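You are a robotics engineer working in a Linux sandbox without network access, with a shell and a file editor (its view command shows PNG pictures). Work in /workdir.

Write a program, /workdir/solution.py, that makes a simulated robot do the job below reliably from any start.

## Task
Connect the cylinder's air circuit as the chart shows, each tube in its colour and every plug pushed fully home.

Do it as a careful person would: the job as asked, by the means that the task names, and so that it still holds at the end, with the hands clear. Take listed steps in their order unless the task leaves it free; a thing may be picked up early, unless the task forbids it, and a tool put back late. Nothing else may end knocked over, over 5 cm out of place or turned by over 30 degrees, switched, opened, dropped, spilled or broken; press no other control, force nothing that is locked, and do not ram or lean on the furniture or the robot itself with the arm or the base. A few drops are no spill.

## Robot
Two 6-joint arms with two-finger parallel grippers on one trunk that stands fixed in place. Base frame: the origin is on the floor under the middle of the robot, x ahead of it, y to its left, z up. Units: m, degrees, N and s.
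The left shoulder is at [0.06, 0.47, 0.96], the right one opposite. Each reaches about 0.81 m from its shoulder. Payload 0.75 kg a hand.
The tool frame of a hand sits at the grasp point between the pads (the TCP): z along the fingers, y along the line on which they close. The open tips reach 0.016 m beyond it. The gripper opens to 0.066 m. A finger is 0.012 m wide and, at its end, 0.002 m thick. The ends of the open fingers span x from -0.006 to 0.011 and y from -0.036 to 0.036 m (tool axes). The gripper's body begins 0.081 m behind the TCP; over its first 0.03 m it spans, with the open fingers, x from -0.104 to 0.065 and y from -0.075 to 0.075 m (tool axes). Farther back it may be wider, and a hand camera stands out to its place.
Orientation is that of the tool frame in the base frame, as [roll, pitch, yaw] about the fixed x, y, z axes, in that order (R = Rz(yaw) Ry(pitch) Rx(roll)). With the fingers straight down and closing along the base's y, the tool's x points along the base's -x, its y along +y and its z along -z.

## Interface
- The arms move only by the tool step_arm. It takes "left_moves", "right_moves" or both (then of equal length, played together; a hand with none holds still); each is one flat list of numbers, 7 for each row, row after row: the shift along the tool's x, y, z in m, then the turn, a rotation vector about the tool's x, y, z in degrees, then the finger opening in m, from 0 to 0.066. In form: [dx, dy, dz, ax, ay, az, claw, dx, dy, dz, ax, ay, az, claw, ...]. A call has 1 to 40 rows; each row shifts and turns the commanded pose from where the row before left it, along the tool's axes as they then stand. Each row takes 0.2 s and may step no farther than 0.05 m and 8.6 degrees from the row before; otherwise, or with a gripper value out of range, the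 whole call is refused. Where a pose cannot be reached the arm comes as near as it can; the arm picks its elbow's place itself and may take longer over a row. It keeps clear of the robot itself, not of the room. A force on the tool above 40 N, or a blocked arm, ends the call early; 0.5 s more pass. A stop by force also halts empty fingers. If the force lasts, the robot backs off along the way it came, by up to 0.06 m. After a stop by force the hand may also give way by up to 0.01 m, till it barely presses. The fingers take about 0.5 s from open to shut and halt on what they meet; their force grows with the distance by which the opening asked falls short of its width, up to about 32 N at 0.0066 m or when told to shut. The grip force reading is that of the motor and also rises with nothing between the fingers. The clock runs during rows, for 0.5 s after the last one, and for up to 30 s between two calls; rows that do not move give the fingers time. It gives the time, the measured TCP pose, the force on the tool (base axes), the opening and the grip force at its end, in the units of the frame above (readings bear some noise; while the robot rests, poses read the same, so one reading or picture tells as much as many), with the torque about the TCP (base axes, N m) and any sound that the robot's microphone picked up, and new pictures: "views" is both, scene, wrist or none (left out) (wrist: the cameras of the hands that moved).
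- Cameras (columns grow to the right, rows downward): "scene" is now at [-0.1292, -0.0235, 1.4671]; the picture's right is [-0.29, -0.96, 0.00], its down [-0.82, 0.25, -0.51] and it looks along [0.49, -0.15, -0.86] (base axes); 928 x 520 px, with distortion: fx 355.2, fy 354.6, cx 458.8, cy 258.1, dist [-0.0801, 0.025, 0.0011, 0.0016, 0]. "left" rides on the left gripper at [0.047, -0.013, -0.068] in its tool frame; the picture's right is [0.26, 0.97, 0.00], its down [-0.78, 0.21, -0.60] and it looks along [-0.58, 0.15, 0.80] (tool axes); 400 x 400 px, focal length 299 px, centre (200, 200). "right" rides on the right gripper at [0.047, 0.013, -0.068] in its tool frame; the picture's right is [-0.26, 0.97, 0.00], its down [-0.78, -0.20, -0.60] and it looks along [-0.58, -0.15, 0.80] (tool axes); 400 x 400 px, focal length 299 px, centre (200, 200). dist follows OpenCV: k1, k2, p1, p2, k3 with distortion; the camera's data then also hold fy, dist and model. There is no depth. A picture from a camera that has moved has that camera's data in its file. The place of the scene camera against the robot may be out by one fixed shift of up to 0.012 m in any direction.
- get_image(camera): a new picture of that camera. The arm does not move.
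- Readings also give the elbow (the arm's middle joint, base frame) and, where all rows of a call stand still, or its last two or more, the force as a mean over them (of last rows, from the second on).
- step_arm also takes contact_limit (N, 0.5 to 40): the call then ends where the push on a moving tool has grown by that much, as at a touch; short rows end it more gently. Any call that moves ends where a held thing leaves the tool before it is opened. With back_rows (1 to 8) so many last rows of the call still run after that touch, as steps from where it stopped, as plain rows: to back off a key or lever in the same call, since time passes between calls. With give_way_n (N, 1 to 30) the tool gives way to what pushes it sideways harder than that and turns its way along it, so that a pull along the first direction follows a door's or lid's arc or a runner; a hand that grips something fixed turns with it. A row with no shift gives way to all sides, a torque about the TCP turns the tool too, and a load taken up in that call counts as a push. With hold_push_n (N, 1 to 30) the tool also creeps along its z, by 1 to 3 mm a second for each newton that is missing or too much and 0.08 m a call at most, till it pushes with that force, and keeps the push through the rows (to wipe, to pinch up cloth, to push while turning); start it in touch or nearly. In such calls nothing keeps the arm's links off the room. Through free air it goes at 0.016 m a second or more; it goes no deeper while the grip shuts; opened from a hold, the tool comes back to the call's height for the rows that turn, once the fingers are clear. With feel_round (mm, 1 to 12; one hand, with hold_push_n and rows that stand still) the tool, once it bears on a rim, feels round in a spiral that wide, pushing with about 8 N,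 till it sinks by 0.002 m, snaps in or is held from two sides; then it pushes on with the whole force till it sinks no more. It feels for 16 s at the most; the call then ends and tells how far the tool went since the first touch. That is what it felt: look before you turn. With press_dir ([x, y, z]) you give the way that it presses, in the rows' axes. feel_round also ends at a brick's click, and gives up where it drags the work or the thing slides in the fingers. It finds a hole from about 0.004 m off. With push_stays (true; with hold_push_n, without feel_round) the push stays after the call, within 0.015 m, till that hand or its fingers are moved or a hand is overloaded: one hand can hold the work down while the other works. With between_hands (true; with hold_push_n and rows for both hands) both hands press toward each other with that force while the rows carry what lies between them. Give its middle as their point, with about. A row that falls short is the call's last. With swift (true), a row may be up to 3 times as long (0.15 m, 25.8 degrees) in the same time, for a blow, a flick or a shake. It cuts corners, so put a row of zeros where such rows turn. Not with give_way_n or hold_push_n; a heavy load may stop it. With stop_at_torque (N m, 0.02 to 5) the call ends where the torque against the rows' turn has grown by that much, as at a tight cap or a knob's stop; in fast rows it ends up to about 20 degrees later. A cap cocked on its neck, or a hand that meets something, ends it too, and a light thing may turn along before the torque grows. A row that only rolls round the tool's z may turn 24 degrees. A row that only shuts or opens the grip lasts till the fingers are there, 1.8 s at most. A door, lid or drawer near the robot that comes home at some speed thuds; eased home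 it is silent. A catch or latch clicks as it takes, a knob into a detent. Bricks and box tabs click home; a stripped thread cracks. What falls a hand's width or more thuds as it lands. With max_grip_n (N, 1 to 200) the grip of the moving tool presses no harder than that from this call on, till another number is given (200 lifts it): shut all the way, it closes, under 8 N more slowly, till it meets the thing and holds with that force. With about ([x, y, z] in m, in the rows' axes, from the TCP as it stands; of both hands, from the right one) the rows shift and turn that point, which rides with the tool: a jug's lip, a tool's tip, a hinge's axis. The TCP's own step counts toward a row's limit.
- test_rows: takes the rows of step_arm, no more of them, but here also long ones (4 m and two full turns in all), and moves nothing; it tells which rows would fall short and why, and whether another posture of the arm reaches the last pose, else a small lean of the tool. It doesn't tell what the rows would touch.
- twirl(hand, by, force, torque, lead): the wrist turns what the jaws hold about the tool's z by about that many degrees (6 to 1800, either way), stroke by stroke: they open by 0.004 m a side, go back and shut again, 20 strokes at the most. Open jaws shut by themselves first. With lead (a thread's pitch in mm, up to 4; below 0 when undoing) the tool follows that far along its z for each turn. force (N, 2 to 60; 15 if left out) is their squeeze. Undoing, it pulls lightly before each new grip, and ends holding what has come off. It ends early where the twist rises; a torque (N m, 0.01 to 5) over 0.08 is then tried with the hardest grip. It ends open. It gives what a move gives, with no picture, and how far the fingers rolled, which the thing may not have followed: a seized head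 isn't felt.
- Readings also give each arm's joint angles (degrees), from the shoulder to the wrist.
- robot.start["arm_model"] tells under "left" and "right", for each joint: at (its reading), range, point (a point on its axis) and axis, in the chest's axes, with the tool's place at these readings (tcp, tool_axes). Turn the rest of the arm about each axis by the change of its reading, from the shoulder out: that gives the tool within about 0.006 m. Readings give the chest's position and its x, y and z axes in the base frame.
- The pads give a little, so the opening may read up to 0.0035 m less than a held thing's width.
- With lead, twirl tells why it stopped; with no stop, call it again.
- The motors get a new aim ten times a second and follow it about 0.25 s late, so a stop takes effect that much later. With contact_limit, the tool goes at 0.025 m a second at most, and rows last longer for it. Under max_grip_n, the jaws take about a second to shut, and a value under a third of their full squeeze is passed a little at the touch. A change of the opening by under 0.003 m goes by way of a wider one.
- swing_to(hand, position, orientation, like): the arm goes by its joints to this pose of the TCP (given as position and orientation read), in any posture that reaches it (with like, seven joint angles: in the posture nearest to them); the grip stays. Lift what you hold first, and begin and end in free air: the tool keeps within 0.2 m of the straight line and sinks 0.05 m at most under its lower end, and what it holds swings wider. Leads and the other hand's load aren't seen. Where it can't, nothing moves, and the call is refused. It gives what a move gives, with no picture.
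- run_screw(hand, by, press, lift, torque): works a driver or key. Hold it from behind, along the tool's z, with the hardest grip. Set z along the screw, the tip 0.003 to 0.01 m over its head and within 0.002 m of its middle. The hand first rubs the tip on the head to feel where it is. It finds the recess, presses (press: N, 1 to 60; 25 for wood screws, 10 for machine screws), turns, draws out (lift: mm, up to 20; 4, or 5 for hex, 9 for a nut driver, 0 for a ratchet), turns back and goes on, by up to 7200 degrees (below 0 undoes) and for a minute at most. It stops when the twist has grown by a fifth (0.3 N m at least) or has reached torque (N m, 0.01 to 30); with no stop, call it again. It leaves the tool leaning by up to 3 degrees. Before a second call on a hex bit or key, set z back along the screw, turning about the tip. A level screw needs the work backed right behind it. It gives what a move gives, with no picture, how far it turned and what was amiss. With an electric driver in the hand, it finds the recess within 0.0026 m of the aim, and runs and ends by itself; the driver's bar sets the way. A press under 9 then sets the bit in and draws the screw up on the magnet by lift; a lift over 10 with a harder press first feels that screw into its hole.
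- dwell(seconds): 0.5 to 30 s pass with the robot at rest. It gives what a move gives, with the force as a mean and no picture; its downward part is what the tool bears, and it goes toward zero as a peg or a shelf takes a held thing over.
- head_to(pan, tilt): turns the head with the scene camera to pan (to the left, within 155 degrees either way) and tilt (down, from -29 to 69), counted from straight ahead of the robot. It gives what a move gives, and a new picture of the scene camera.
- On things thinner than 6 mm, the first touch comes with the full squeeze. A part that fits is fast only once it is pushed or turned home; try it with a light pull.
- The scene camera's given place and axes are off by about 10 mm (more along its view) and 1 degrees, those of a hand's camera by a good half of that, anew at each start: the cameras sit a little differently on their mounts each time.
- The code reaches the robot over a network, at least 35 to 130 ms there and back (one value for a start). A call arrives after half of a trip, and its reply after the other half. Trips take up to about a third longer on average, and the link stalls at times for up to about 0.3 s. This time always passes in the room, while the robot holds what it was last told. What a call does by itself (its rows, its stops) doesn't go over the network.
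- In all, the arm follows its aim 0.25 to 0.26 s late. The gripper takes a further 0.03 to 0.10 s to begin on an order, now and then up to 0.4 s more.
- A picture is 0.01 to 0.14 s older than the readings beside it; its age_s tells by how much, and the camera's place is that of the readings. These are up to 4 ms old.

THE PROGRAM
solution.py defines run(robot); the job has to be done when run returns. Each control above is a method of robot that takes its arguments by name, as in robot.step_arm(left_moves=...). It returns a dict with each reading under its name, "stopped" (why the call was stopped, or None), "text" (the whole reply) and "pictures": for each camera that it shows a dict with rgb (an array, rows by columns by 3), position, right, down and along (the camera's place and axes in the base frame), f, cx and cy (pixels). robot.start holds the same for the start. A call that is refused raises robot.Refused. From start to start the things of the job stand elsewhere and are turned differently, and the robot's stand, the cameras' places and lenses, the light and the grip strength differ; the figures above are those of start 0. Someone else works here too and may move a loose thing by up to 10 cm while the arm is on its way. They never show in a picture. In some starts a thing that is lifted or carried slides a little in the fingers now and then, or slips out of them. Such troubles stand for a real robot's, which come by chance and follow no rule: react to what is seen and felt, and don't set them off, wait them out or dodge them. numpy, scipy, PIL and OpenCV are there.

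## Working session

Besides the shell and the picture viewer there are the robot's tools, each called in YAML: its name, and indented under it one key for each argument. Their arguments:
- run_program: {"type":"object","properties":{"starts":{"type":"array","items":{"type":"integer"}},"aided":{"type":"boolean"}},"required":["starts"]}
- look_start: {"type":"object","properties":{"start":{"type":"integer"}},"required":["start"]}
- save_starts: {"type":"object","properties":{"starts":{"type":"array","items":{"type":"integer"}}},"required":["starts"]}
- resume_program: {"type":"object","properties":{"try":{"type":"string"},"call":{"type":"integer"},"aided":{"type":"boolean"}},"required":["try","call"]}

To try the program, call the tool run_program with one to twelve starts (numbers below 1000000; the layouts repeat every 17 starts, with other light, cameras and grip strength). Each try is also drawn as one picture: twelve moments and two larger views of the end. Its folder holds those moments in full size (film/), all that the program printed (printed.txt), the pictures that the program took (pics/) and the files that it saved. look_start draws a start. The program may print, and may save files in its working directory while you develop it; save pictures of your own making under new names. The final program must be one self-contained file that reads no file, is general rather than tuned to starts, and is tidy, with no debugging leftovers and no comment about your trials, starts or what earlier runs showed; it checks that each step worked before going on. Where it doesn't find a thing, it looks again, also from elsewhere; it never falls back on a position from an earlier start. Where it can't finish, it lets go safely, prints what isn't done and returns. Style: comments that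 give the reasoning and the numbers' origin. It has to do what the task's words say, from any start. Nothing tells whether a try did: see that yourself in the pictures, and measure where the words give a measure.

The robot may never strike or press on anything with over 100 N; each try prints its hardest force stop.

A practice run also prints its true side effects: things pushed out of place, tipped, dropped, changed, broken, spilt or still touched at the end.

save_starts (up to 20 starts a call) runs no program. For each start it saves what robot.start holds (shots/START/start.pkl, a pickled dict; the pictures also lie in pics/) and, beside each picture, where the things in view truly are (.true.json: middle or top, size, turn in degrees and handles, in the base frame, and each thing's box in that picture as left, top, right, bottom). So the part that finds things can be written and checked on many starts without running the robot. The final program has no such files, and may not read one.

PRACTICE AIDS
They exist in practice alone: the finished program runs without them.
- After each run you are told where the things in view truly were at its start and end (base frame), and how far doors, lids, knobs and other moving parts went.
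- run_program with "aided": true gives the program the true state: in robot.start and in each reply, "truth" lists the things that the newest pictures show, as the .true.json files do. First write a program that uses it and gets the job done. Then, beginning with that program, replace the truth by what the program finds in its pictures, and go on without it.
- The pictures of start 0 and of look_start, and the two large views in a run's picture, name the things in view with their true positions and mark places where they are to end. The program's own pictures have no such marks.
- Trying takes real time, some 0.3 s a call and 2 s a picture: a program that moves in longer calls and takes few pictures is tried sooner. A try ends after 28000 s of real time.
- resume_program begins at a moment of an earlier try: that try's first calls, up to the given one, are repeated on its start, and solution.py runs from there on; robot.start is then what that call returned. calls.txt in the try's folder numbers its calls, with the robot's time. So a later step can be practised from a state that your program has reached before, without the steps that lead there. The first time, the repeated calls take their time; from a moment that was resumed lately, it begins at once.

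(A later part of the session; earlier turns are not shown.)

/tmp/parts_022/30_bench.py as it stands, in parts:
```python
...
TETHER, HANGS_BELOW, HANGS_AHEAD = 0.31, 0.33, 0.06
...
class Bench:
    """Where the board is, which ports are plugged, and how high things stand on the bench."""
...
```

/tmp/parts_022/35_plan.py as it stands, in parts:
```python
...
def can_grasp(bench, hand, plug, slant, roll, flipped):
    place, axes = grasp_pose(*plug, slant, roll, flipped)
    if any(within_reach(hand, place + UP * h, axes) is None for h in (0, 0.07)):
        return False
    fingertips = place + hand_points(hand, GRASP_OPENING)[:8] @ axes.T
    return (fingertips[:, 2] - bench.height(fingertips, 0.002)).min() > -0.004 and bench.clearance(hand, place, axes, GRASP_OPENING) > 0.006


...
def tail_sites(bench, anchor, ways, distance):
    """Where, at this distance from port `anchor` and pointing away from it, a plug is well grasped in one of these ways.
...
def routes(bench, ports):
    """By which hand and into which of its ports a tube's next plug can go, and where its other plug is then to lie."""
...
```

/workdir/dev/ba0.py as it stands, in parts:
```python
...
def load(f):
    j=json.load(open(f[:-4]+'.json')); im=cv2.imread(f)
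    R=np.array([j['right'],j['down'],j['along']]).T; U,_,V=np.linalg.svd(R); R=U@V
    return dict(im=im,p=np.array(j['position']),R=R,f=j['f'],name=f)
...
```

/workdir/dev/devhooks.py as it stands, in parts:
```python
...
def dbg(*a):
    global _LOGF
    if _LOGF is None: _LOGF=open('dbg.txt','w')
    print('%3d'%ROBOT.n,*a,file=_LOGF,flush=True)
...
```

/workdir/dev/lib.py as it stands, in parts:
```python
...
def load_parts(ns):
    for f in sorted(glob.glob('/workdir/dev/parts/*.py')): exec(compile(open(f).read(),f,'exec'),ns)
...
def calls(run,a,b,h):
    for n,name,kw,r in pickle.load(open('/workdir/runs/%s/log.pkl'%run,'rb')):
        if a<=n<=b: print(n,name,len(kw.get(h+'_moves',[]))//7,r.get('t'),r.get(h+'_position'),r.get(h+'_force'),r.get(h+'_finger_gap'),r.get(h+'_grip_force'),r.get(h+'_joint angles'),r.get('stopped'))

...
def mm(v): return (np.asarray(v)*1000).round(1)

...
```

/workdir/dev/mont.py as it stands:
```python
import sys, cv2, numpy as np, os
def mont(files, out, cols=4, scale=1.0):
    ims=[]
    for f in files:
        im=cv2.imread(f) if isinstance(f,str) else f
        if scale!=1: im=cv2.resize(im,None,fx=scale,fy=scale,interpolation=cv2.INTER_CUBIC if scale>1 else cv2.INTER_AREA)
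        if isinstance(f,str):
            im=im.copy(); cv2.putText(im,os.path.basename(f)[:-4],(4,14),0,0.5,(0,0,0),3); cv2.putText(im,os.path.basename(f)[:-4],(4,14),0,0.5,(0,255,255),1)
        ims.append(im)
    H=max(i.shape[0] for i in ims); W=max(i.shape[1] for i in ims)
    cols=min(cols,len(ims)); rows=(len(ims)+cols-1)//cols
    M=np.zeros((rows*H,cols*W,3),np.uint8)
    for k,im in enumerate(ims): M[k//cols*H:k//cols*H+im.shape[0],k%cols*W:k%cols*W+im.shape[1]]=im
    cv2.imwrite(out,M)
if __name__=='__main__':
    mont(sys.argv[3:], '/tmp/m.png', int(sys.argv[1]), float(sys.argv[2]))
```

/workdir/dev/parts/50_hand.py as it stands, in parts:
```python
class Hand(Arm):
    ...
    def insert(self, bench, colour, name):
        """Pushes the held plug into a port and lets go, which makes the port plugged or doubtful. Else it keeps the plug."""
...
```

View /tmp/m.png

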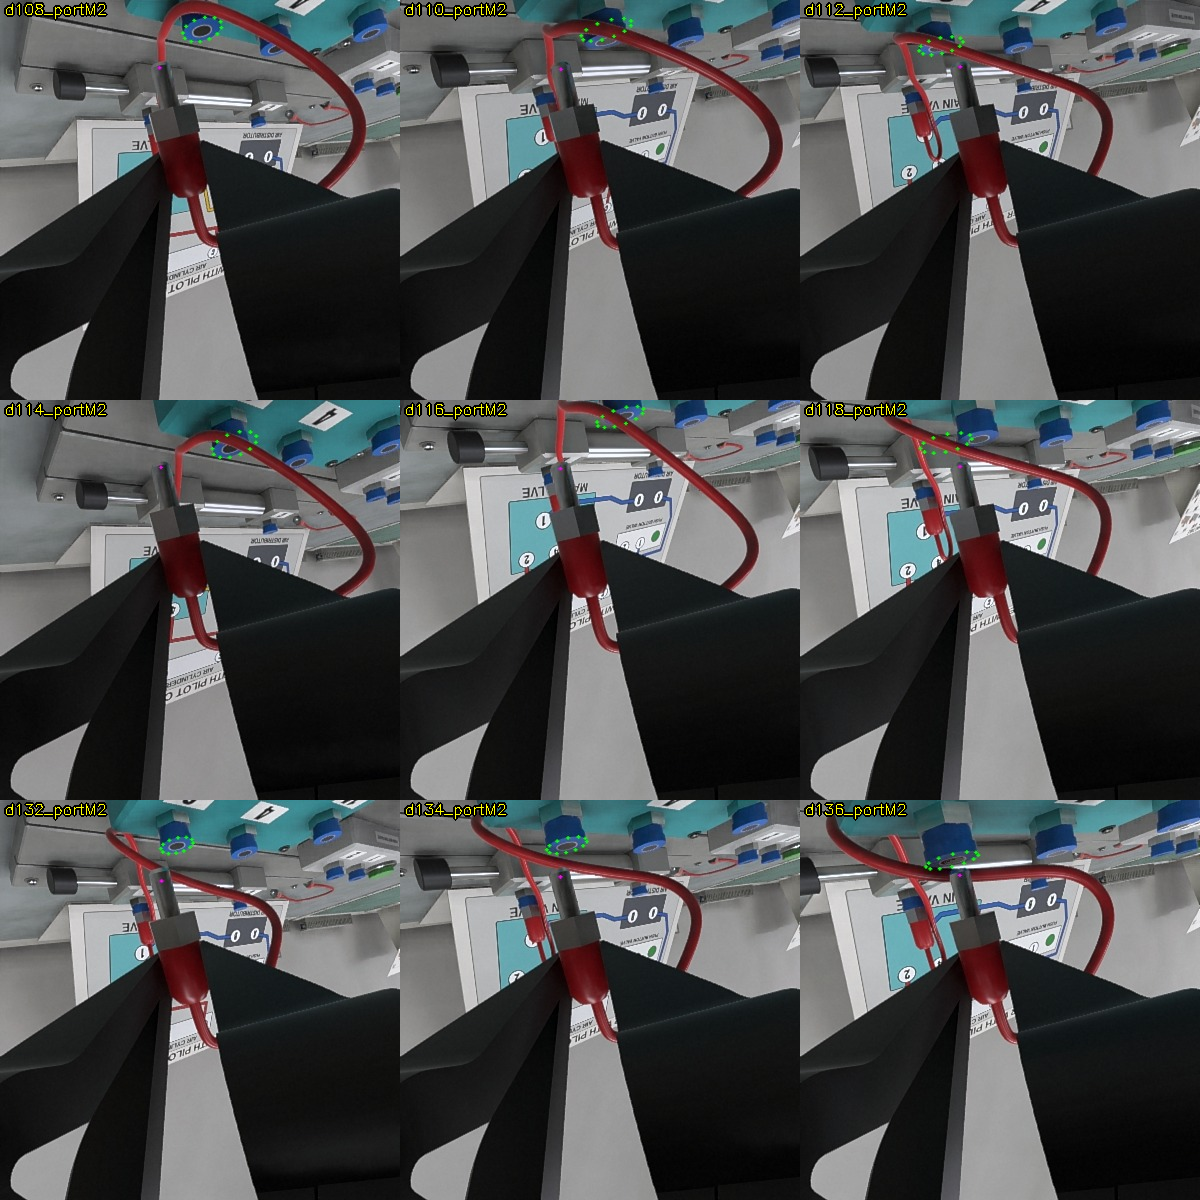

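```bash
cd /workdir/runs; grep -E 'survey' 023_start15/dbg.txt; awk '($1>=244 && $1<=318)' 023_start15/dbg.txt | grep -vE 'chart|bear|shift|pull' | cut -c1-150; cd 023_start15; python3 ../../dev/mont.py 4 0.75 d2[4-9]*portM4.jpg d3[01]*portM4.jpg
```

```text
 16 survey left shift [ 3.6  3.2 -1.1] [23.2 -2.5  2.6] [-0.9 -1.  -1.1] 8
 30 survey right shift [-1.5  7.9 10.6] [21.8 13.9  5.7] [ 2.7 -1.1 -3.6] 8
246   down [0.2 1.4 3. ] [-10.    7.    9.5]
249   held 0.52 gap 0.0114 ahead 3.2 deep 3.9 y 0.3 slant 55 side 0
251   held 0.49 gap 0.0114 ahead 3.2 deep 3.3 y 0.4 slant 56 side 0
251   port M4 0.43 [6.1 0.  7.5] tip [-8.7 40.   8.2] tilt [-0.8  1.1]
253   held 0.53 gap 0.0114 ahead 3.1 deep 3.6 y 0.2 slant 58 side -0
253   port M4 0.50 [ 0.4 -1.6  0.2] tip [ 0.6 24.1  6.1] tilt [-0.5  1. ]
255   held 0.49 gap 0.0114 ahead 3.1 deep 3.8 y 0.2 slant 58 side -0
255   port M4 0.58 [-0.7 -0.8  0.7] tip [ 2.3 -1.   5.8] tilt [ 0.5 -1.2]
260   settled [ 0.1 -0.8  4.9]
261   touch [ 0.7 -0.9 -1.1] [-3.1  3.9  6.4]
262    left hand out of reach, approached as far as the arm can: row 5 (row 5: joint 4, 6 at its end (1 is at the shoulder); short by 0.0 m and 0.0 de
262   felt [  0.2   5.1 -14.7] [ 2.7 -2.1  1.6] 
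274   held 0.51 gap 0.0114 ahead 1.2 deep 3.1 y 0.3 slant 52 side -0
274   port M4 0.69 [-4.4  4.1 -8.1] tip [-20.4  14.8  36.5] tilt [ 2.7 -5. ]
276   held 0.50 gap 0.0114 ahead 1.1 deep 3.5 y 0.1 slant 55 side -1
276   port M4 0.52 [-5.4 -1.8  0.4] tip [-20.7   4.8   8.7] tilt [-1.6  0.6]
278   held 0.46 gap 0.0114 ahead 1.3 deep 2.6 y 0.4 slant 53 side 0
278   port M4 0.23 [1.4 0.9 0.6] tip [-7.3  4.4 -4.5] tilt [-0.9  1.7]
279    left hand out of reach, approached as far as the arm can: row 1 (row 1: joint 4, 6 at its end (1 is at the shoulder); short by 0.015 m and 1.0 
283   settled [1.7 0.3 6.1]
284   touch [ 1.7  0.3 -0.3] [-5.2 10.6  5.4]
296   held 0.26 gap 0.0117 ahead -5.7 deep -3.5 y -0.6 slant 75 side 7
296   held 0.24 gap 0.0117 ahead -5.7 deep 6.5 y -0.8 slant 47 side 16
298   held 0.33 gap 0.0117 ahead -5.3 deep -0.1 y 0.5 slant 66 side 3
298   port M4 0.20 [ 0.5  5.7 13. ] tip [-20.8  24.    7.8] tilt [-4.1 13. ]
300   held 0.32 gap 0.0117 ahead -5.8 deep -4.4 y 0.8 slant 74 side 4
300   port M4 0.34 [ 3.4 -9.8 -2.4] tip [-6.4 25.7 12.5] tilt [-3.2  7.1]
302   held 0.33 gap 0.0117 ahead -3.2 deep 1.2 y 0.8 slant 85 side 5
302   port M4 0.19 [ 2.4  2.5 -1.1] tip [-6.7  9.1 -1.1] tilt [-5.6 10.3]
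307   settled [-0.3  0.8  4.1]
308   touch [ 0.1 -0.4 -3.4] [-2.8  5.2  2.7]
309   felt [-11.6  11.8 -11. ] [-1.2  2.1  8.6] 
318 scene red 5.0 (0,-43) 140; 7.4 (90,-88) -10; 7.9 (115,53) 80; 10.2 (57,-122) 160;
318 MOVE red plug in right M4 10.9 ('right', 55, -10, 0, False) [  57.7 -122.8  -28.7] None
```

View /tmp/m.png

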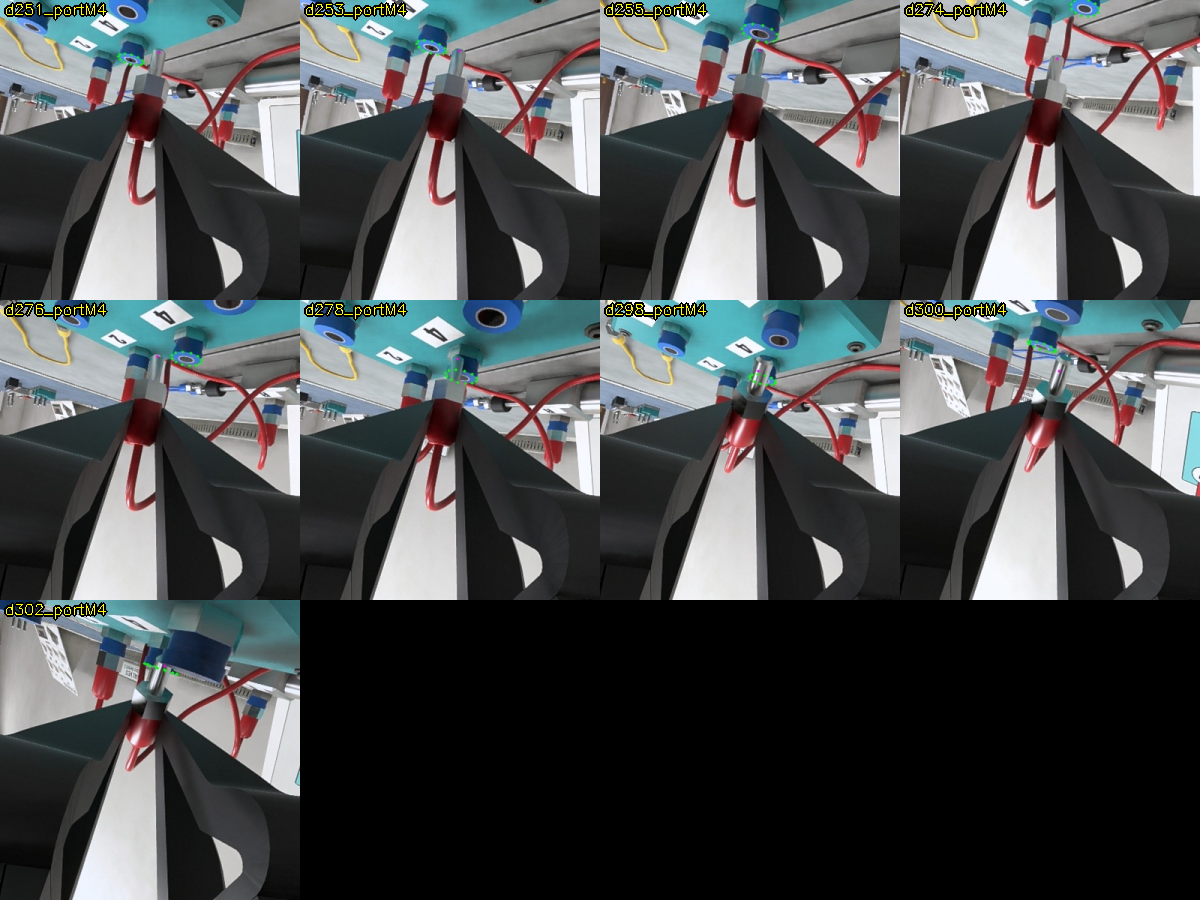

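```bash
cd /workdir/dev; python3 -c "
from lib import *
calls('023_start15',248,284,'left')
" | grep -v get_image | cut -c1-190; python3 -c "
from lib import *
calls('023_start3',316,330,'left')
" | grep -v get_image | cut -c1-160;  awk '($1>=312 && $1<=335)' ../runs/023_start3/dbg.txt | grep -vE 'chart|bear|shift|pull|!!' | cut -c1-150
```

```text
248 step_arm 2 445.2 [0.4859, 0.2246, 0.7764] [6.0, -4.9, -2.3] 0.0114 33.3 [39.1, 61.6, 0.0, 50.2, -23.2, 95.5, -39.0] None
250 step_arm 30 452.6 [0.3979, -0.1118, 0.8415] [-1.9, 3.2, 2.9] 0.0114 33.1 [59.0, 46.8, 0.0, 77.2, 80.5, 2.8, -82.6] None
252 step_arm 1 454.4 [0.4072, -0.129, 0.8383] [-2.7, 3.4, 3.7] 0.0114 33.0 [59.2, 50.6, 0.0, 71.4, 80.1, 2.6, -82.5] None
254 step_arm 1 456.1 [0.4076, -0.1531, 0.8378] [-2.4, 2.1, 3.8] 0.0114 33.2 [60.2, 54.6, 0.0, 64.8, 79.2, 2.4, -81.4] None
256 step_arm 1 457.7 [0.4065, -0.1558, 0.8394] [1.1, -1.4, -3.1] 0.0114 33.5 [60.5, 54.9, 0.0, 64.3, 78.6, 1.8, -80.6] None
257 step_arm 1 458.5 [0.4066, -0.1525, 0.835] [1.3, -2.7, -4.9] 0.0114 33.0 [60.3, 54.8, 0.0, 65.0, 77.0, 2.0, -79.1] None
258 step_arm 1 459.3 [0.4069, -0.1521, 0.835] [1.3, -1.8, -2.9] 0.0114 32.8 [60.3, 54.7, 0.0, 65.1, 76.5, 2.1, -78.5] None
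259 step_arm 1 460.2 [0.4052, -0.1526, 0.836] [0.8, -0.7, -1.9] 0.0114 32.9 [60.3, 54.6, 0.0, 65.1, 77.8, 2.7, -79.8] None
260 step_arm 1 461.0 [0.4066, -0.154, 0.8378] [-2.2, 2.5, 2.6] 0.0114 33.2 [60.3, 54.8, 0.0, 64.6, 79.3, 2.5, -81.3] None
261 step_arm 1 461.8 [0.4072, -0.1542, 0.8319] [-3.1, 3.9, 6.4] 0.0114 32.5 [60.4, 55.5, 0.0, 64.2, 78.9, 2.0, -80.8] None
262 step_arm 5 479.7 [0.406, -0.1481, 0.8181] [2.7, -2.1, 1.6] 0.0112 33.2 [60.7, 56.0, 0.0, 66.8, 174.9, 3.4, -176.0] None
263 step_arm 1 480.5 [0.4081, -0.1457, 0.8134] [3.4, -3.4, 13.5] 0.0112 33.1 [60.4, 56.4, 0.0, 66.8, 172.4, 3.6, -174.3] None
264 step_arm 1 481.4 [0.41, -0.1468, 0.8131] [-4.4, 7.2, 16.9] 0.0112 33.2 [60.3, 56.7, 0.0, 66.2, 169.1, 3.5, -171.0] None
265 step_arm 15 484.9 [0.411, -0.1494, 0.812] [0.0, -0.3, 16.8] 0.0114 32.7 [60.2, 57.5, 0.0, 65.4, 167.8, 4.0, -169.0] None
266 step_arm 15 488.5 [0.4108, -0.1505, 0.8119] [-0.7, 0.8, 16.6] 0.0114 33.1 [60.3, 57.7, 0.0, 65.1, 168.6, 4.2, -170.1] None
267 step_arm 15 492.1 [0.411, -0.151, 0.8116] [-1.1, 3.2, 24.8] 0.0114 33.0 [60.3, 57.9, 0.0, 65.1, 170.8, 4.6, -171.9] None
268 step_arm 15 495.7 [0.412, -0.1522, 0.8115] [-2.4, 6.6, 26.9] 0.0114 33.1 [60.2, 58.1, 0.0, 64.4, 167.1, 4.3, -168.0] None
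269 step_arm 15 499.3 [0.4113, -0.1529, 0.811] [-1.5, 1.5, 28.3] 0.0114 33.2 [60.3, 58.3, 0.0, 64.4, 168.4, 4.8, -169.1] None
270 step_arm 17 503.2 [0.4153, -0.1624, 0.8304] [0.0, -0.6, -0.4] 0.0114 33.1 [60.3, 58.1, 0.0, 62.3, 165.5, 5.2, -166.1] None
271 step_arm 1 504.0 [0.4123, -0.1638, 0.8535] [2.2, -6.7, -2.4] 0.0114 32.8 [60.7, 55.3, 0.0, 63.1, 166.8, 3.3, -168.3] None
272 step_arm 40 512.6 [0.3786, -0.1334, 0.8638] [1.5, -5.4, -3.7] 0.0114 33.2 [61.9, 45.9, 0.0, 76.1, 139.0, 1.2, -139.9] None
273 step_arm 2 513.7 [0.3792, -0.1316, 0.859] [-1.7, 3.2, 0.1] 0.0114 33.1 [61.9, 46.2, 0.0, 76.9, 169.5, 2.5, -171.0] None
275 step_arm 1 515.4 [0.3765, -0.1469, 0.8329] [-2.6, 7.4, 1.6] 0.0114 32.9 [63.0, 51.4, 0.0, 69.5, 172.2, -3.9, -172.0] None
277 step_arm 1 517.0 [0.3902, -0.147, 0.8209] [-5.2, 8.7, 2.4] 0.0114 33.4 [62.1, 54.3, 0.0, 64.1, 174.0, -9.5, -174.0] None
279 step_arm 1 518.8 [0.3903, -0.1471, 0.8202] [-5.8, 7.6, 1.5] 0.0114 33.0 [62.1, 54.5, 0.0, 63.9, 174.3, -9.8, -174.2] None
280 step_arm 1 519.6 [0.4179, -0.1525, 0.8438] [-1.8, 7.0, 0.6] 0.0114 33.4 [60.6, 55.4, 0.0, 58.9, 170.0, -10.5, -171.9] None
281 step_arm 1 520.4 [0.3986, -0.1559, 0.8343] [2.4, -8.0, -3.1] 0.0114 33.1 [62.2, 55.2, 0.0, 60.6, 167.9, -10.6, -170.1] None
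282 step_arm 1 521.1 [0.3974, -0.1538, 0.8329] [3.7, -6.6, -3.7] 0.0114 33.1 [62.2, 55.0, 0.0, 60.9, 167.9, -11.3, -170.0] None
283 step_arm 1 521.9 [0.3971, -0.1527, 0.8308] [-0.5, -0.4, 0.8] 0.0114 32.9 [62.2, 55.0, 0.0, 60.9, 168.5, -11.9, -170.7] None
284 step_arm 1 522.7 [0.3971, -0.1528, 0.8244] [-5.2, 10.6, 5.4] 0.0114 32.2 [62.2, 55.7, 0.0, 60.7, 169.4, -11.5, -171.9] None
316 step_arm 1 599.8 [0.2984, 0.5006, 1.0998] [-1.0, -1.0, -2.5] 0.066 0.1 [-12.9, -26.9, 0.0, 108.8, 6.6, 90.9, -42.4] None
318 step_arm 30 607.4 [0.4354, 0.3816, 0.8235] [-3.0, 0.7, 2.0] 0.05 0.1 [18.9, 11.5, 0.0, 136.8, -98.1, 11.1, -65.3] None
320 step_arm 5 610.5 [0.4187, 0.3733, 0.7735] [1.0, 0.8, 1.2] 0.026 0.1 [21.1, 19.9, 0.0, 136.8, -114.0, 12.4, -45.3] None
322 step_arm 2 613.7 [0.4153, 0.3778, 0.7517] [-2.1, 0.2, 5.1] 0.0257 0.0 [22.2, 24.5, 0.0, 136.6, -119.3, 16.3, -34.3] stopped in row 2 (left hand): the force 
323 step_arm 1 614.7 [0.4177, 0.3751, 0.7514] [-0.1, -1.2, 5.4] 0.0262 0.4 [23.7, 25.3, 0.0, 136.4, -119.4, 19.0, -31.9] stopped in row 1 (left hand): the force
324 step_arm 1 615.7 [0.4203, 0.3727, 0.7508] [-3.7, -0.7, 7.2] 0.0257 0.1 [24.4, 26.0, 0.0, 136.1, -120.6, 20.5, -27.5] stopped in row 1 (left hand): the force
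325 step_arm 1 617.1 [0.4204, 0.3729, 0.7503] [-4.8, 0.5, 6.7] 0.0291 1.4 [25.0, 26.4, 0.0, 136.4, -121.4, 22.0, -23.4] stopped in row 1 (left hand): the force 
326 step_arm 1 618.6 [0.4214, 0.373, 0.7498] [-4.3, -0.1, 6.3] 0.0262 0.7 [26.1, 27.3, 0.0, 136.5, -121.5, 25.1, -18.8] stopped in row 1 (left hand): the force 
327 step_arm 1 619.7 [0.4253, 0.3703, 0.7494] [-1.6, -1.5, 6.6] 0.0258 0.1 [27.5, 28.7, 0.0, 136.3, -123.1, 28.8, -13.8] stopped in row 1 (left hand): the force
328 step_arm 1 620.9 [0.4263, 0.3711, 0.7495] [-11.3, 0.9, 12.9] 0.0265 1.8 [27.9, 29.2, 0.0, 136.5, -124.1, 30.6, -9.1] stopped in row 1 (left hand): the force
329 step_arm 1 622.2 [0.4275, 0.369, 0.7501] [0.8, -1.8, 0.2] 0.0119 32.7 [27.8, 29.2, 0.0, 136.6, -126.2, 30.6, -4.8] None
330 step_arm 1 623.0 [0.4287, 0.368, 0.7765] [2.9, -1.5, -4.4] 0.0119 33.2 [27.3, 23.3, 0.0, 137.6, -121.2, 27.3, -15.7] None
317 scene yellow 0.0 (21,306) -9; 4.5 (88,242) -19; 5.0 (-26,309) 180; 10.3 (125,128) -69;
317 MOVE yellow plug in left M14 0.7 ('left', 55, 10, 0, False) [ 21.7 306.9 -44.7] None
319   near 1.13 0.52 [-20.8  -5.3  -4.2] yaw -9->-8 pitch -5
319   grasp ('left', 55, 10, 0, False)
321   near 0.94 0.40 [  0.4   1.7 -39.9] yaw -8->-8 pitch -2
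328   down [10.6 -5.6 38. ] [-11.3   0.9  12.9]
331   held 0.45 gap 0.0119 ahead 0.7 deep 5.8 y 0.2 slant 54 side -0
333   held 0.44 gap 0.0119 ahead 0.8 deep 5.1 y 0.3 slant 54 side -0
333   port M14 0.38 [ 3.7 -3.9 -2.2] tip [-20.3  40.9  19.9] tilt [-0.6  0.7]
335   held 0.43 gap 0.0119 ahead 0.7 deep 5.2 y 0.2 slant 55 side -0
335   port M14 0.43 [0.3 0.2 0. ] tip [-3.2 22.8  6.6] tilt [-0.3  0.2]
```

```bash
cd /workdir/dev; cat > ins.py <<'EOF'
import sys,glob,pickle,numpy as np
from scipy.spatial.transform import Rotation as R
rows=[]
for d in sorted(sum((glob.glob('/workdir/runs/%s_start*'%a) for a in sys.argv[1:] if a[0]!='-'),[])):
    L={n:(name,kw,r) for n,name,kw,r in pickle.load(open(d+'/log.pkl','rb'))}
    cur=None; ports=[]; sl=0
    for l in open(d+'/dbg.txt'):
        w=l.replace('[',' ').replace(']',' ').split()
        if len(w)<2: continue
        if w[1]=='held': sl=float(w[w.index('slant')+1]); ahead=float(w[w.index('ahead')+1]); deep=float(w[w.index('deep')+1])
        if w[1]=='port': ports.append((w[2],float(w[3]),[float(x) for x in w[4:7]])); cur=None
        if w[1] in('MOVE','RECHECK'): cur=None
        if w[1]=='touch':
            name,kw,r=L[int(w[0])]; h='left' if 'left_moves' in kw else 'right'
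            z=R.from_euler('xyz',r[h+'_orientation'],degrees=True).as_matrix()[:,2]; a=z[:2]/np.linalg.norm(z[:2]); M=np.array([a,[-a[1],a[0]]])
            cur=dict(run=d.split('/')[-1],n=int(w[0]),h=h,port=ports[-1][0],m=[p[1] for p in ports[-3:]],corr=[M@p[2][:2] for p in ports[-3:]],sl=sl,ahead=ahead,deep=deep,q=r[h+'_joint angles'],touch=np.r_[M@[float(w[2]),float(w[3])],float(w[4])],felt=None,snap=False,M=M,F=0,t=r['t']); rows.append(cur)
        if cur and w[1]=='felt': cur['felt']=np.r_[cur['M']@[float(w[2]),float(w[3])],float(w[4])]; cur['dt']=L[int(w[0])][2]['t']-cur['t']; cur['say']=(L[int(w[0])][2]['stopped'] or '')
        if cur and w[1]=='bear': cur['F']=float(w[2])
        if cur and w[1]=='heard:' and 'snap' in l: cur['snap']=True
if __name__=='__main__':
    np.set_printoptions(precision=1,suppress=True)
    print(len(rows),'attempts',sum(r['snap'] for r in rows),'snapped; direct',sum(r['felt'] is None for r in rows),sum(r['felt'] is None and r['snap'] for r in rows))
    for h in('left','right'):
        f=np.array([r['felt']-r['touch']*[1,1,0] for r in rows if r['snap'] and r['felt'] is not None and r['h']==h]); print(h,len(f),'felt-touch mean',f.mean(0),'sd',f.std(0))
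        t=np.array([r['touch'] for r in rows if r['snap'] and r['h']==h]); print('  touch',t.mean(0),t.std(0))
    print('forces',np.unique([r['F'] for r in rows if r['snap']],return_counts=True))
    for r in rows:
        if not r['snap'] or '-a' in sys.argv: print(r['run'][4:],r['n'],r['h'][0],r['port'],r['m'],'sl%.0f a%.0f d%.0f'%(r['sl'],r['ahead'],r['deep']),'q5 %.0f'%r['q'][5],r['touch'],r['felt'],'%.0fs'%r.get('dt',0),'SNAP'*r['snap'])
EOF
python3 ins.py 022 023; cd ../runs/023_start3; python3 ../../dev/mont.py 2 1 d319_near.jpg d321_near.jpg
```

```text
177 attempts 147 snapped; direct 13 10
left 64 felt-touch mean [ 1.9  0.3 -9. ] sd [2.1 1.1 2. ]
  touch [ 1.3  0.1 -1.3] [0.9 0.6 1.5]
right 73 felt-touch mean [ 1.1 -0.1 -9.3] sd [2.  1.  1.8]
  touch [ 0.9  0.1 -1.9] [0.7 0.6 1.6]
forces (array([ 0.,  6.,  9., 12., 15., 18.]), array([  4,   2,  19, 106,  13,   3]))
start0 68 r R [0.68, 0.72, 0.0] sl60 a5 d5 q5 -10 [ 0.1 -0.6 -1.8] [ 2.5  0.9 -2.3] 17s 
start0 303 r P2 [0.44, 0.66, 0.65] sl57 a-0 d4 q5 -3 [ 1.2 -1.6 -0.3] [ 7.4  0.7 -8.9] 13s 
start16 253 r P2 [0.64, 0.56, 0.64] sl55 a4 d6 q5 9 [ 1.4 -1.6 -0.5] [ -0.3  -2.1 -17.7] 10s 
start16 590 l B [0.53, 0.52, 0.57] sl56 a3 d4 q5 -42 [ 1.7  0.5 -1.1] [  7.7  -0.6 -12.9] 18s 
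start3 572 l A [0.49, 0.43, 0.52] sl55 a2 d3 q5 -40 [ 2.3 -0.1 -3.4] [ -6.   -1.7 -15. ] 10s 
start107 392 r B [0.67, 0.6, 0.58] sl62 a3 d-0 q5 -26 [-0.6  1.1 -0.7] [ 0.3 -0.8 -8.5] 14s 
start108 164 l C [0.37, 0.25, 0.18] sl57 a4 d-9 q5 -29 [-0.1 -0.3 -6.3] None 0s 
start109 155 l C [0.63, 0.62, 0.06] sl56 a2 d4 q5 -1 [ 2.2  0.9 -1.2] [  6.5   7.7 -12.7] 10s 
start110 120 r M2 [0.34, 0.24, 0.09] sl70 a4 d5 q5 -49 [-0.   0.6 -6.1] None 0s 
start110 142 r M2 [0.52, 0.47, 0.35] sl70 a1 d7 q5 -52 [0.4 0.2 1.3] [ 2.4 -0.3 -8.6] 16s 
start110 206 r M2 [0.32, 0.29, 0.15] sl61 a2 d3 q5 -39 [ 1.5 -0.3 -0.8] [  6.8   9.9 -19.9] 13s 
start110 256 r M2 [0.31, 0.43, 0.44] sl59 a3 d3 q5 -37 [ 1.3 -0.8  0.1] [  5.1  -7.5 -12.5] 8s 
start110 276 r M2 [0.69, 0.4, 0.22] sl72 a2 d2 q5 -46 [ 0.3 -1.1 -3. ] [ -0.   -0.1 -11.4] 17s 
start110 369 r M2 [0.36, 0.23, 0.17] sl60 a3 d5 q5 -33 [ 0.1  0.3 -2.4] [  3.    9.8 -21.5] 13s 
start110 437 r M2 [0.53, 0.27, 0.08] sl59 a3 d5 q5 -37 [ 0.8  1.3 -4.2] None 0s 
start110 457 r M2 [0.54, 0.26, 0.17] sl68 a0 d4 q5 -49 [2.6 1.2 2.6] [ 6.8  3.4 -9.1] 6s 
start110 495 r M2 [0.76, 0.51, 0.19] sl62 a5 d6 q5 -38 [ 0.9 -0.1 -3.9] [  2.5   0.2 -11.6] 12s 
start110 864 r M1 [0.58, 0.56, 0.58] sl59 a2 d6 q5 -32 [ 1.9  0.5 -0.3] [  4.5   8.7 -12.9] 9s 
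start110 887 r M1 [0.6, 0.45, 0.4] sl65 a1 d8 q5 -45 [ 2.2 -0.6  0.7] [  8.4   2.1 -12.7] 8s 
start112 85 r R [0.61, 0.54, 0.23] sl58 a4 d6 q5 -4 [2.8 0.6 1.7] [  6.5  -0.5 -10.3] 5s 
start112 107 r R [0.49, 0.27, 0.05] sl69 a3 d7 q5 -19 [ 0.5  0.  -3. ] [  4.3   2.6 -19. ] 18s 
start15 261 l M4 [0.43, 0.5, 0.58] sl58 a3 d4 q5 2 [ 1.1  0.2 -1.1] [ -4.4   2.5 -14.7] 18s 
start15 284 l M4 [0.69, 0.52, 0.23] sl53 a1 d3 q5 -12 [ 0.6  1.6 -0.3] [ 1.8  1.5 -9.9] 4s 
start15 308 l M4 [0.2, 0.34, 0.19] sl85 a-3 d1 q5 -25 [ 0.4 -0.1 -3.4] [-16.2  -3.4 -11. ] 17s 
start15 472 r P2 [0.64, 0.43, 0.08] sl59 a5 d4 q5 -23 [1.3 0.4 0.8] [-1.3 -8.4 -7.1] 11s 
start16 685 r P2 [0.63, 0.53, 0.53] sl72 a1 d2 q5 -2 [1.7 0.4 1.8] [1.7 1.1 1.2] 18s 
start16 1425 r M1 [0.68, 0.67, 0.44] sl56 a5 d9 q5 -20 [ 2.4 -0.5 -0.2] [  7.5   7.7 -13.5] 11s 
start3 219 l P2 [0.43, 0.39, 0.45] sl63 a3 d5 q5 -39 [ 1.6 -0.5 -2.1] [ 4.9  0.9 -8.7] 5s 
start3 242 l P2 [0.47, 0.34, 0.31] sl68 a3 d5 q5 -53 [ 3.8 -0.   1.7] [ 4.9 -0.2 -6.6] 4s 
start3 406 l A [0.54, 0.45, 0.42] sl60 a6 d4 q5 -50 [1.7 0.3 0.4] [ -6.   -0.4 -14.9] 16s 
```

View /tmp/m.png

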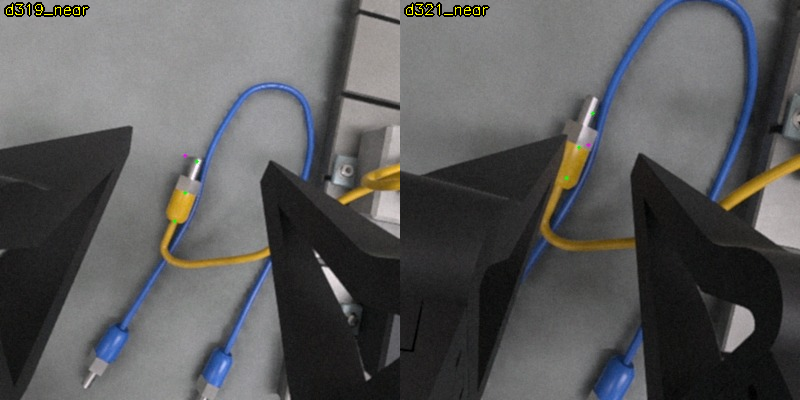

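```bash
cd /workdir/dev; python3 -c "
from lib import *
calls('023_start15',309,317,'left')
print()
calls('023_start15',44,68,'right')
" | grep -v get_image | cut -c1-110;  awk '($1>=44 && $1<=70)' ../runs/023_start15/dbg.txt | grep -vE 'chart|bear|shift|pull|!!' | cut -c1-150; awk '($1>=100 && $1<=117)|| ($1>=1334 && $1<=1340)' ../runs/023_start16/dbg.txt | grep -vE 'chart|bear|shift|pull|!!|scene' | cut -c1-150; cd ../runs; python3 -c "
import cv2
a=cv2.imread('023_start15/d318_scene_red.jpg'); cv2.imwrite('/tmp/a.png',cv2.resize(a[200:360,430:630],None,fx=2.5,fy=2.5,interpolation=cv2.INTER_CUBIC))"; ls 023_start15/d0[4-6]* 023_start16/d1[01]*
```

```text
309 step_arm 5 587.9 [0.3877, -0.1447, 0.8146] [-1.2, 2.1, 8.6] 0.0117 32.6 [63.8, 58.7, 0.0, 75.5, 12.2, -32.
310 step_arm 15 591.5 [0.3897, -0.1479, 0.8233] [1.0, -4.2, -2.7] 0.0117 32.3 [64.1, 58.3, 0.0, 74.7, 14.0, -3
311 step_arm 15 595.0 [0.3902, -0.1527, 0.8456] [0.5, -1.9, -2.4] 0.0117 33.4 [64.1, 56.8, 0.0, 74.6, 13.0, -3
312 step_arm 1 595.8 [0.3882, -0.1496, 0.8364] [2.7, -5.1, -3.6] 0.0117 32.4 [64.1, 56.8, 0.0, 75.4, 13.0, -32
313 step_arm 1 596.8 [0.3866, -0.1504, 0.8363] [2.4, -5.1, -2.6] 0.0255 0.0 [64.1, 56.7, 0.0, 75.5, 12.1, -32.
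314 step_arm 2 597.8 [0.369, -0.1224, 0.8919] [2.3, -4.6, -2.6] 0.0255 0.0 [64.7, 45.1, 0.0, 88.4, 13.1, -35.1
315 step_arm 26 603.6 [0.299, 0.4939, 1.1057] [-2.5, -0.3, -3.0] 0.0255 0.1 [-10.4, -27.8, 0.0, 108.4, 5.7, 90
316 swing_to 0 604.4 [0.2977, 0.505, 1.1022] [1.0, 1.0, 1.8] 0.0255 0.0 [-13.6, -27.8, 0.0, 109.1, 6.3, 90.1, 
317 step_arm 1 605.4 [0.2976, 0.5055, 1.102] [0.7, 0.0, 1.8] 0.0655 0.0 [-14.0, -27.8, 0.0, 109.2, 6.6, 90.1, 

44 step_arm 0 70.5 [0.2997, -0.4982, 1.0998] [0.1, 0.3, 0.5] 0.066 0.0 [-12.1, -27.0, 0.0, 108.9, 6.5, 90.5, -
45 step_arm 0 71.6 [0.2997, -0.4982, 1.0998] [0.1, 0.1, 0.1] 0.066 0.2 [-12.1, -27.0, 0.0, 108.9, 6.5, 90.5, -
46 step_arm 0 72.3 [0.2997, -0.4982, 1.0998] [1.3, 0.1, -0.4] 0.066 0.0 [-12.1, -27.0, 0.0, 108.9, 6.5, 90.5, 
48 step_arm 0 81.6 [0.2997, -0.4981, 1.0998] [0.9, -0.3, 0.2] 0.066 0.1 [-12.1, -27.0, 0.0, 108.9, 6.5, 90.4, 
49 dwell 0 84.2 [0.2997, -0.4981, 1.0998] [0.4, -0.1, 0.3] 0.066 0.0 [-12.1, -27.0, 0.0, 108.9, 6.5, 90.4, -42
50 step_arm 20 88.8 [0.2576, -0.1218, 0.9355] [-1.5, -2.7, 1.1] 0.066 0.1 [62.9, -6.0, 0.0, 141.8, 24.6, -11.9
52 dwell 0 92.5 [0.2575, -0.1207, 0.9365] [-0.9, -2.5, 1.3] 0.066 0.1 [62.9, -6.0, 0.0, 141.7, 24.2, -11.9, -2
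54 dwell 0 95.8 [0.2577, -0.12, 0.937] [-1.0, -2.7, 1.0] 0.066 0.1 [63.0, -5.9, 0.0, 141.6, 24.1, -12.0, -20.0
56 step_arm 12 100.7 [0.3199, 0.0427, 0.9079] [-2.5, -3.3, 2.3] 0.066 0.0 [65.8, 25.1, 0.0, 108.3, 26.8, -17.2
58 dwell 0 104.3 [0.3207, 0.0441, 0.9081] [0.1, -2.5, 0.7] 0.066 0.1 [65.8, 25.3, 0.0, 107.9, 26.8, -17.2, -21
60 step_arm 14 109.6 [0.3397, 0.0706, 0.9004] [-2.8, -3.4, 3.0] 0.066 0.2 [64.8, 30.2, 0.0, 95.6, 82.5, -6.6, 
62 step_arm 0 111.2 [0.3399, 0.0709, 0.9006] [-2.5, -3.3, 1.5] 0.066 0.1 [64.8, 30.2, 0.0, 95.5, 82.6, -6.6, -
63 step_arm 0 112.3 [0.34, 0.071, 0.9007] [-2.2, -1.9, 2.4] 0.066 0.2 [64.8, 30.2, 0.0, 95.5, 82.8, -6.6, -78.
64 step_arm 0 115.9 [0.3402, 0.0715, 0.9009] [-1.8, -2.8, 1.6] 0.066 0.0 [64.7, 30.3, 0.0, 95.4, 82.8, -6.5, -
65 swing_to 0 116.7 [0.3403, 0.0716, 0.9009] [-0.7, -2.0, 1.5] 0.066 0.0 [64.7, 30.3, 0.0, 95.4, 82.8, -6.5, -
66 step_arm 0 117.5 [0.3404, 0.0716, 0.9009] [-1.4, -1.9, 0.7] 0.066 0.1 [64.7, 30.3, 0.0, 95.3, 82.8, -6.5, -
67 step_arm 27 123.5 [0.3018, -0.499, 1.1024] [-3.2, 0.6, -3.6] 0.066 0.0 [-12.5, -27.3, 0.0, 108.8, 6.8, 89.8
68 swing_to 0 124.2 [0.2995, -0.5001, 1.1022] [-1.3, 0.3, -2.0] 0.066 0.1 [-12.8, -27.3, 0.0, 108.7, 6.8, 90.5
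 44   down [ 1.9 -0.1  0.9] [-0.8 -0.9  6.2]
 47   held 0.57 gap 0.0114 ahead 2.8 deep 4.7 y 0.1 slant 65 side -1
 51   near 1.05 0.49 [ 4.1 91.9 11.5] yaw -180->-108 pitch -84
 53   near 1.31 0.51 [10.7 -4.9 -5.9] yaw -108->-106 pitch -83
 55   near 1.30 0.50 [0.4 0.6 0.1] yaw -106->-105 pitch -82
 57   near 1.38 0.61 [ 0.6 -9.7 -0.3] yaw -105->-43 pitch -89
 59   near 1.37 0.62 [-0.3 -0.3  0.1] yaw -43->-7 pitch -89
 64    heard: thud
 70 scene red 0.0 (-67,234) 180; 0.0 (-23,287) 80; 0.0 (109,318) -90; 0.0 (164,321) -80; 4.7 (-2,228) -10;
 70 MOVE red hand over right M2 5.0 ('left', 65, 0, 0, False) [-23.6 287.5 -44.7] (array([ 181. , -356.5]), -60)
101   down [ 1.1 -0.8  1.5] [-6.   1.6  9.6]
104   held 0.43 gap 0.0112 ahead 1.1 deep 3.2 y 0.0 slant 65 side -1
108   near 1.01 0.28 [-32.   65.3  13.6] yaw -180->97 pitch -36
111    heard: thud, thud
117 MOVE red hand over right M2 5.4 ('left', 65, 0, 0, False) [109.2 341.6 -44.7] (array([ 181. , -356.5]), -60)
1334   held 0.49 gap 0.0116 ahead 1.5 deep 3.6 y -0.1 slant 65 side -0
1338   near 0.90 0.45 [15.4 52.6 70.7] yaw -180->25 pitch -36
1339    heard: thud, thud
023_start15/d051_near.jpg
023_start15/d053_near.jpg
023_start15/d055_near.jpg
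023_start15/d057_near.jpg
023_start15/d059_near.jpg
023_start15/d061_notfound.jpg
023_start16/d1001_portP1.jpg
023_start16/d1011_scene_blue.jpg
023_start16/d1013_near.jpg
023_start16/d1015_near.jpg
023_start16/d1033_scene_blue.jpg
023_start16/d1035_near.jpg
023_start16/d1037_near.jpg
023_start16/d1049_portP1.jpg
023_start16/d1051_portP1.jpg
023_start16/d1053_portP1.jpg
023_start16/d1055_portP1.jpg
023_start16/d1064_scene_blue.jpg
023_start16/d1066_near.jpg
023_start16/d1068_near.jpg
023_start16/d1084_scene_blue.jpg
023_start16/d1086_near.jpg
023_start16/d1088_near.jpg
023_start16/d108_near.jpg
023_start16/d1099_portP1.jpg
023_start16/d1101_portP1.jpg
023_start16/d1103_portP1.jpg
023_start16/d1105_portP1.jpg
023_start16/d1114_scene_blue.jpg
023_start16/d1116_near.jpg
023_start16/d1118_near.jpg
023_start16/d1128_portP1.jpg
023_start16/d1130_portP1.jpg
023_start16/d1132_portP1.jpg
023_start16/d1134_portP1.jpg
023_start16/d1143_scene_blue.jpg
023_start16/d1145_near.jpg
023_start16/d1147_near.jpg
023_start16/d1164_scene_blue.jpg
023_start16/d1166_near.jpg
023_start16/d1168_near.jpg
023_start16/d117_scene_red.jpg
023_start16/d1181_portB.jpg
023_start16/d1183_portB.jpg
023_start16/d1185_portB.jpg
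023_start16/d1187_portB.jpg
023_start16/d1196_scene_blue.jpg
023_start16/d1198_near.jpg
023_start16/d119_near.jpg
```

```bash
cd /workdir/runs; cp /tmp/a.png /tmp/scene15.png; python3 ../dev/mont.py 3 1 023_start15/d051_near.jpg 023_start15/d059_near.jpg 023_start15/d061_notfound.jpg 023_start16/d108_near.jpg 023_start16/d1338_near.jpg; python3 -c "
import cv2
m=cv2.imread('/tmp/m.png'); a=cv2.imread('/tmp/a.png'); m[400:800,800:1200]=a[:, 50:450]; cv2.imwrite('/tmp/m.png',m)"
```

```text
(no output)
```

View /tmp/m.png

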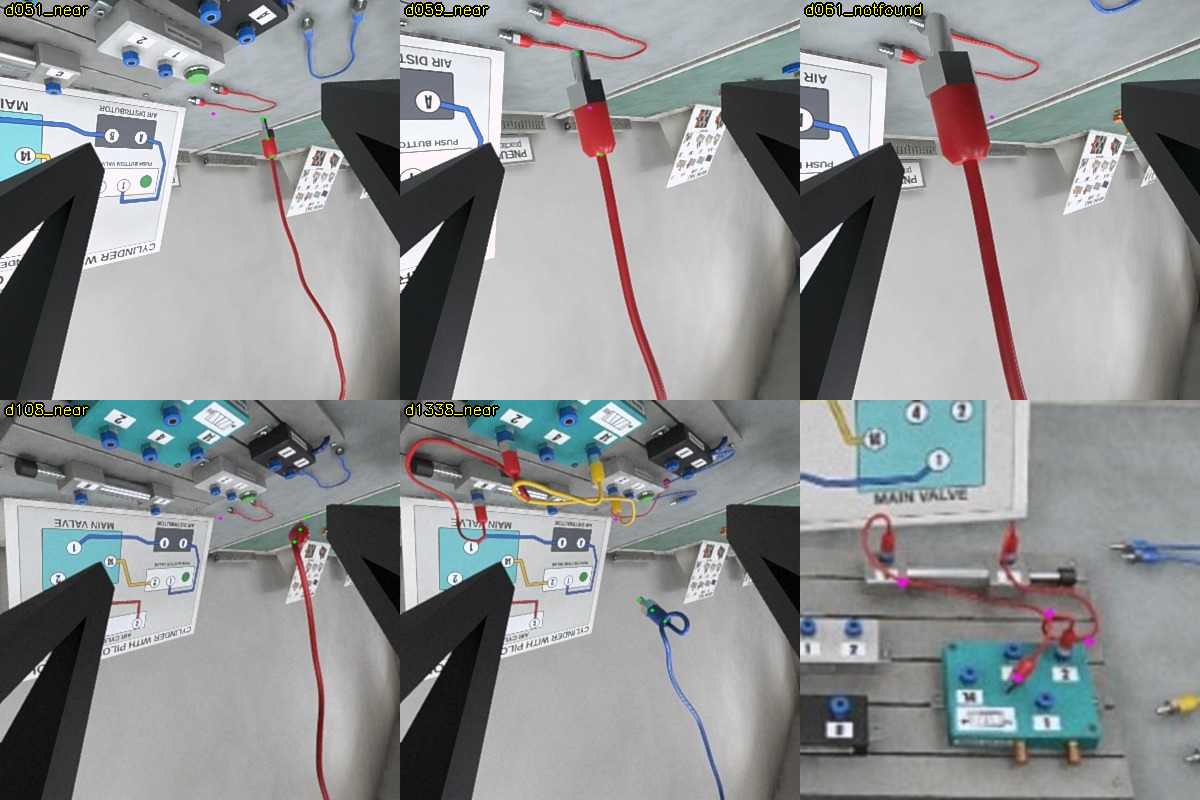

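```bash
cd /workdir/dev; grep -E ' bench |237 chart|318 chart' ../runs/023_start15/dbg.txt | cut -c1-120; cat > /tmp/t2.py <<'EOF'
import sys; sys.path.insert(0,'/workdir/dev')
from lib import *
ns={}; load_parts(ns); globals().update(ns)
o=np.array([.381,-.124,.791]); b=Bench(o,o*[1,1,0]+[0.24,0.13,0.74],6,{'R','M2','C'})
for r in routes(b,('C','M4')):
    print(r.hand,r.port,r.ways)
    s=tail_sites(b,'C',r.ways,TETHER-0.03)
    print([(round(c,1),mm(p.middle-o)[:2],can_grasp(b,'left',p,55,0,False)) for c,p in s])
EOF
python3 /tmp/t2.py; python3 - <<'EOF'
import pickle
for n,name,kw,r in pickle.load(open('/workdir/runs/023_start15/log.pkl','rb')):
    if n in (309,312,313): print(n,kw,r['text'][-600:] if n!=313 else '')
EOF
```

```text
 33 bench [ 0.38  -0.122  0.791] scene error [22.5  5.7  0. ] [array([ 0.7, -8.2,  2.6]), array([-0.7,  8.2,  5.7])]
237 chart 0.41 [220. 120. -51.] 6 M14 0.00 M1 0.31 M4 0.01 M2* 0.84 C* 0.80 R* 0.83 P2 0.01 P1 0.31 B 0.51 A 0.55
318 chart 0.41 [220. 120. -51.] 6 M14 0.00 M1 0.31 M4 0.02 M2* 0.85 C* 0.82 R* 0.84 P2 0.01 P1 0.31 B 0.50 A 0.55
left M4 [(0.0, 'left', 55, False), (0.6, 'left', 52, False), (0.6, 'left', 58, False), (1.2, 'left', 61, False), (1.8, 'left', 64, False), (2.2, 'left', 66, False)]
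[(np.float64(1.5), array([  0. , 311.5]), np.False_), (np.float64(1.9), array([ 44.2, 332.1]), np.False_), (np.float64(2.6), array([ 91.4, 344.7]), False), (np.float64(4.0), array([-40. , 283.5]), np.False_), (np.float64(5.7), array([140., 349.]), False)]
right M4 [(0.0, 'right', 55, False), (0.6, 'right', 52, False), (0.6, 'right', 58, False), (1.2, 'right', 61, False), (1.8, 'right', 64, False)]
[(np.float64(3.3), array([  91.4, -206.7]), False), (np.float64(3.3), array([ 140., -211.]), False), (np.float64(4.4), array([ 188.6, -206.7]), False), (np.float64(5.3), array([  44.2, -194.1]), False), (np.float64(6.9), array([ 235.8, -194.1]), False), (np.float64(8.8), array([ 280. , -173.5]), False), (np.float64(8.9), array([  -0. , -173.5]), False), (np.float64(9.8), array([ 320. , -145.5]), False)]
309 {'left_moves': [0, 0, 0, 0, 0, 0, 0.0, 0, 0, 0, 0, 0, 0, 0.0, 0, 0, 0, 0, 0, 0, 0.0, 0, 0, 0, 0, 0, 0, 0.0, 0, 0, 0, 0, 0, 0, 0.0], 'hold_push_n': 5, 'feel_round': 4, 'press_dir': [0.9661710883873355, 0.05052190980275834, 0.2529050505512162]}  [0.2983, -0.5038, 1.1031]
right_orientation: [-179.8, 10.2, -150.8]
right_force: [-1.2, -0.2, -0.2]
right_mean force: [-0.05, -0.04, 0.04]
right_moment: [0.01, -0.01, 0.0]
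right_finger_gap: 0.066
right_grip_force: 0.0
right_joint angles: [-13.7, -27.1, 0.0, 108.3, 6.7, 91.1, -42.3]
right_elbow: [-0.021, -0.45, 1.254]
left joints allow a turn about the tool's z of: [170.0, -180.0]
the left tool went since the first touch: [-0.0097, 0.0155, -0.003]
chest position: [-0.0002, -0.0002, 0.9599]
chest axes: [[1.0, 0.0, 0.0001], [0.0, 1.0, -0.0001], [-0.0001, 0.0001, 1.0]]
head pan, tilt: [0.0, 48.0]
312 {'left_moves': [0.0147, 0.0008, -0.0043, 0.54, 2.56, -1.23, 0.0]} e: 32.4
left_joint angles: [64.1, 56.8, 0.0, 75.4, 13.0, -32.1, -6.8]
left_elbow: [0.1839, 0.2149, 1.0751]
right_position: [0.2983, -0.5038, 1.1031]
right_orientation: [-179.8, 10.2, -150.8]
right_force: [-0.3, -0.5, 1.1]
right_moment: [0.02, 0.0, -0.01]
right_finger_gap: 0.066
right_grip_force: 0.0
right_joint angles: [-13.7, -27.1, 0.0, 108.3, 6.7, 91.1, -42.3]
right_elbow: [-0.021, -0.45, 1.254]
left joints allow a turn about the tool's z of: [170.0, -180.0]
chest position: [-0.0001, -0.0002, 0.9599]
chest axes: [[1.0, 0.0, 0.0], [0.0, 1.0, 0.0], [0.0, 0.0, 1.0]]
head pan, tilt: [0.0, 48.0]
313 {'left_moves': [0.0, 0.0, 0.0, 0.0, 0.0, 0.0, 0.026]} 
```

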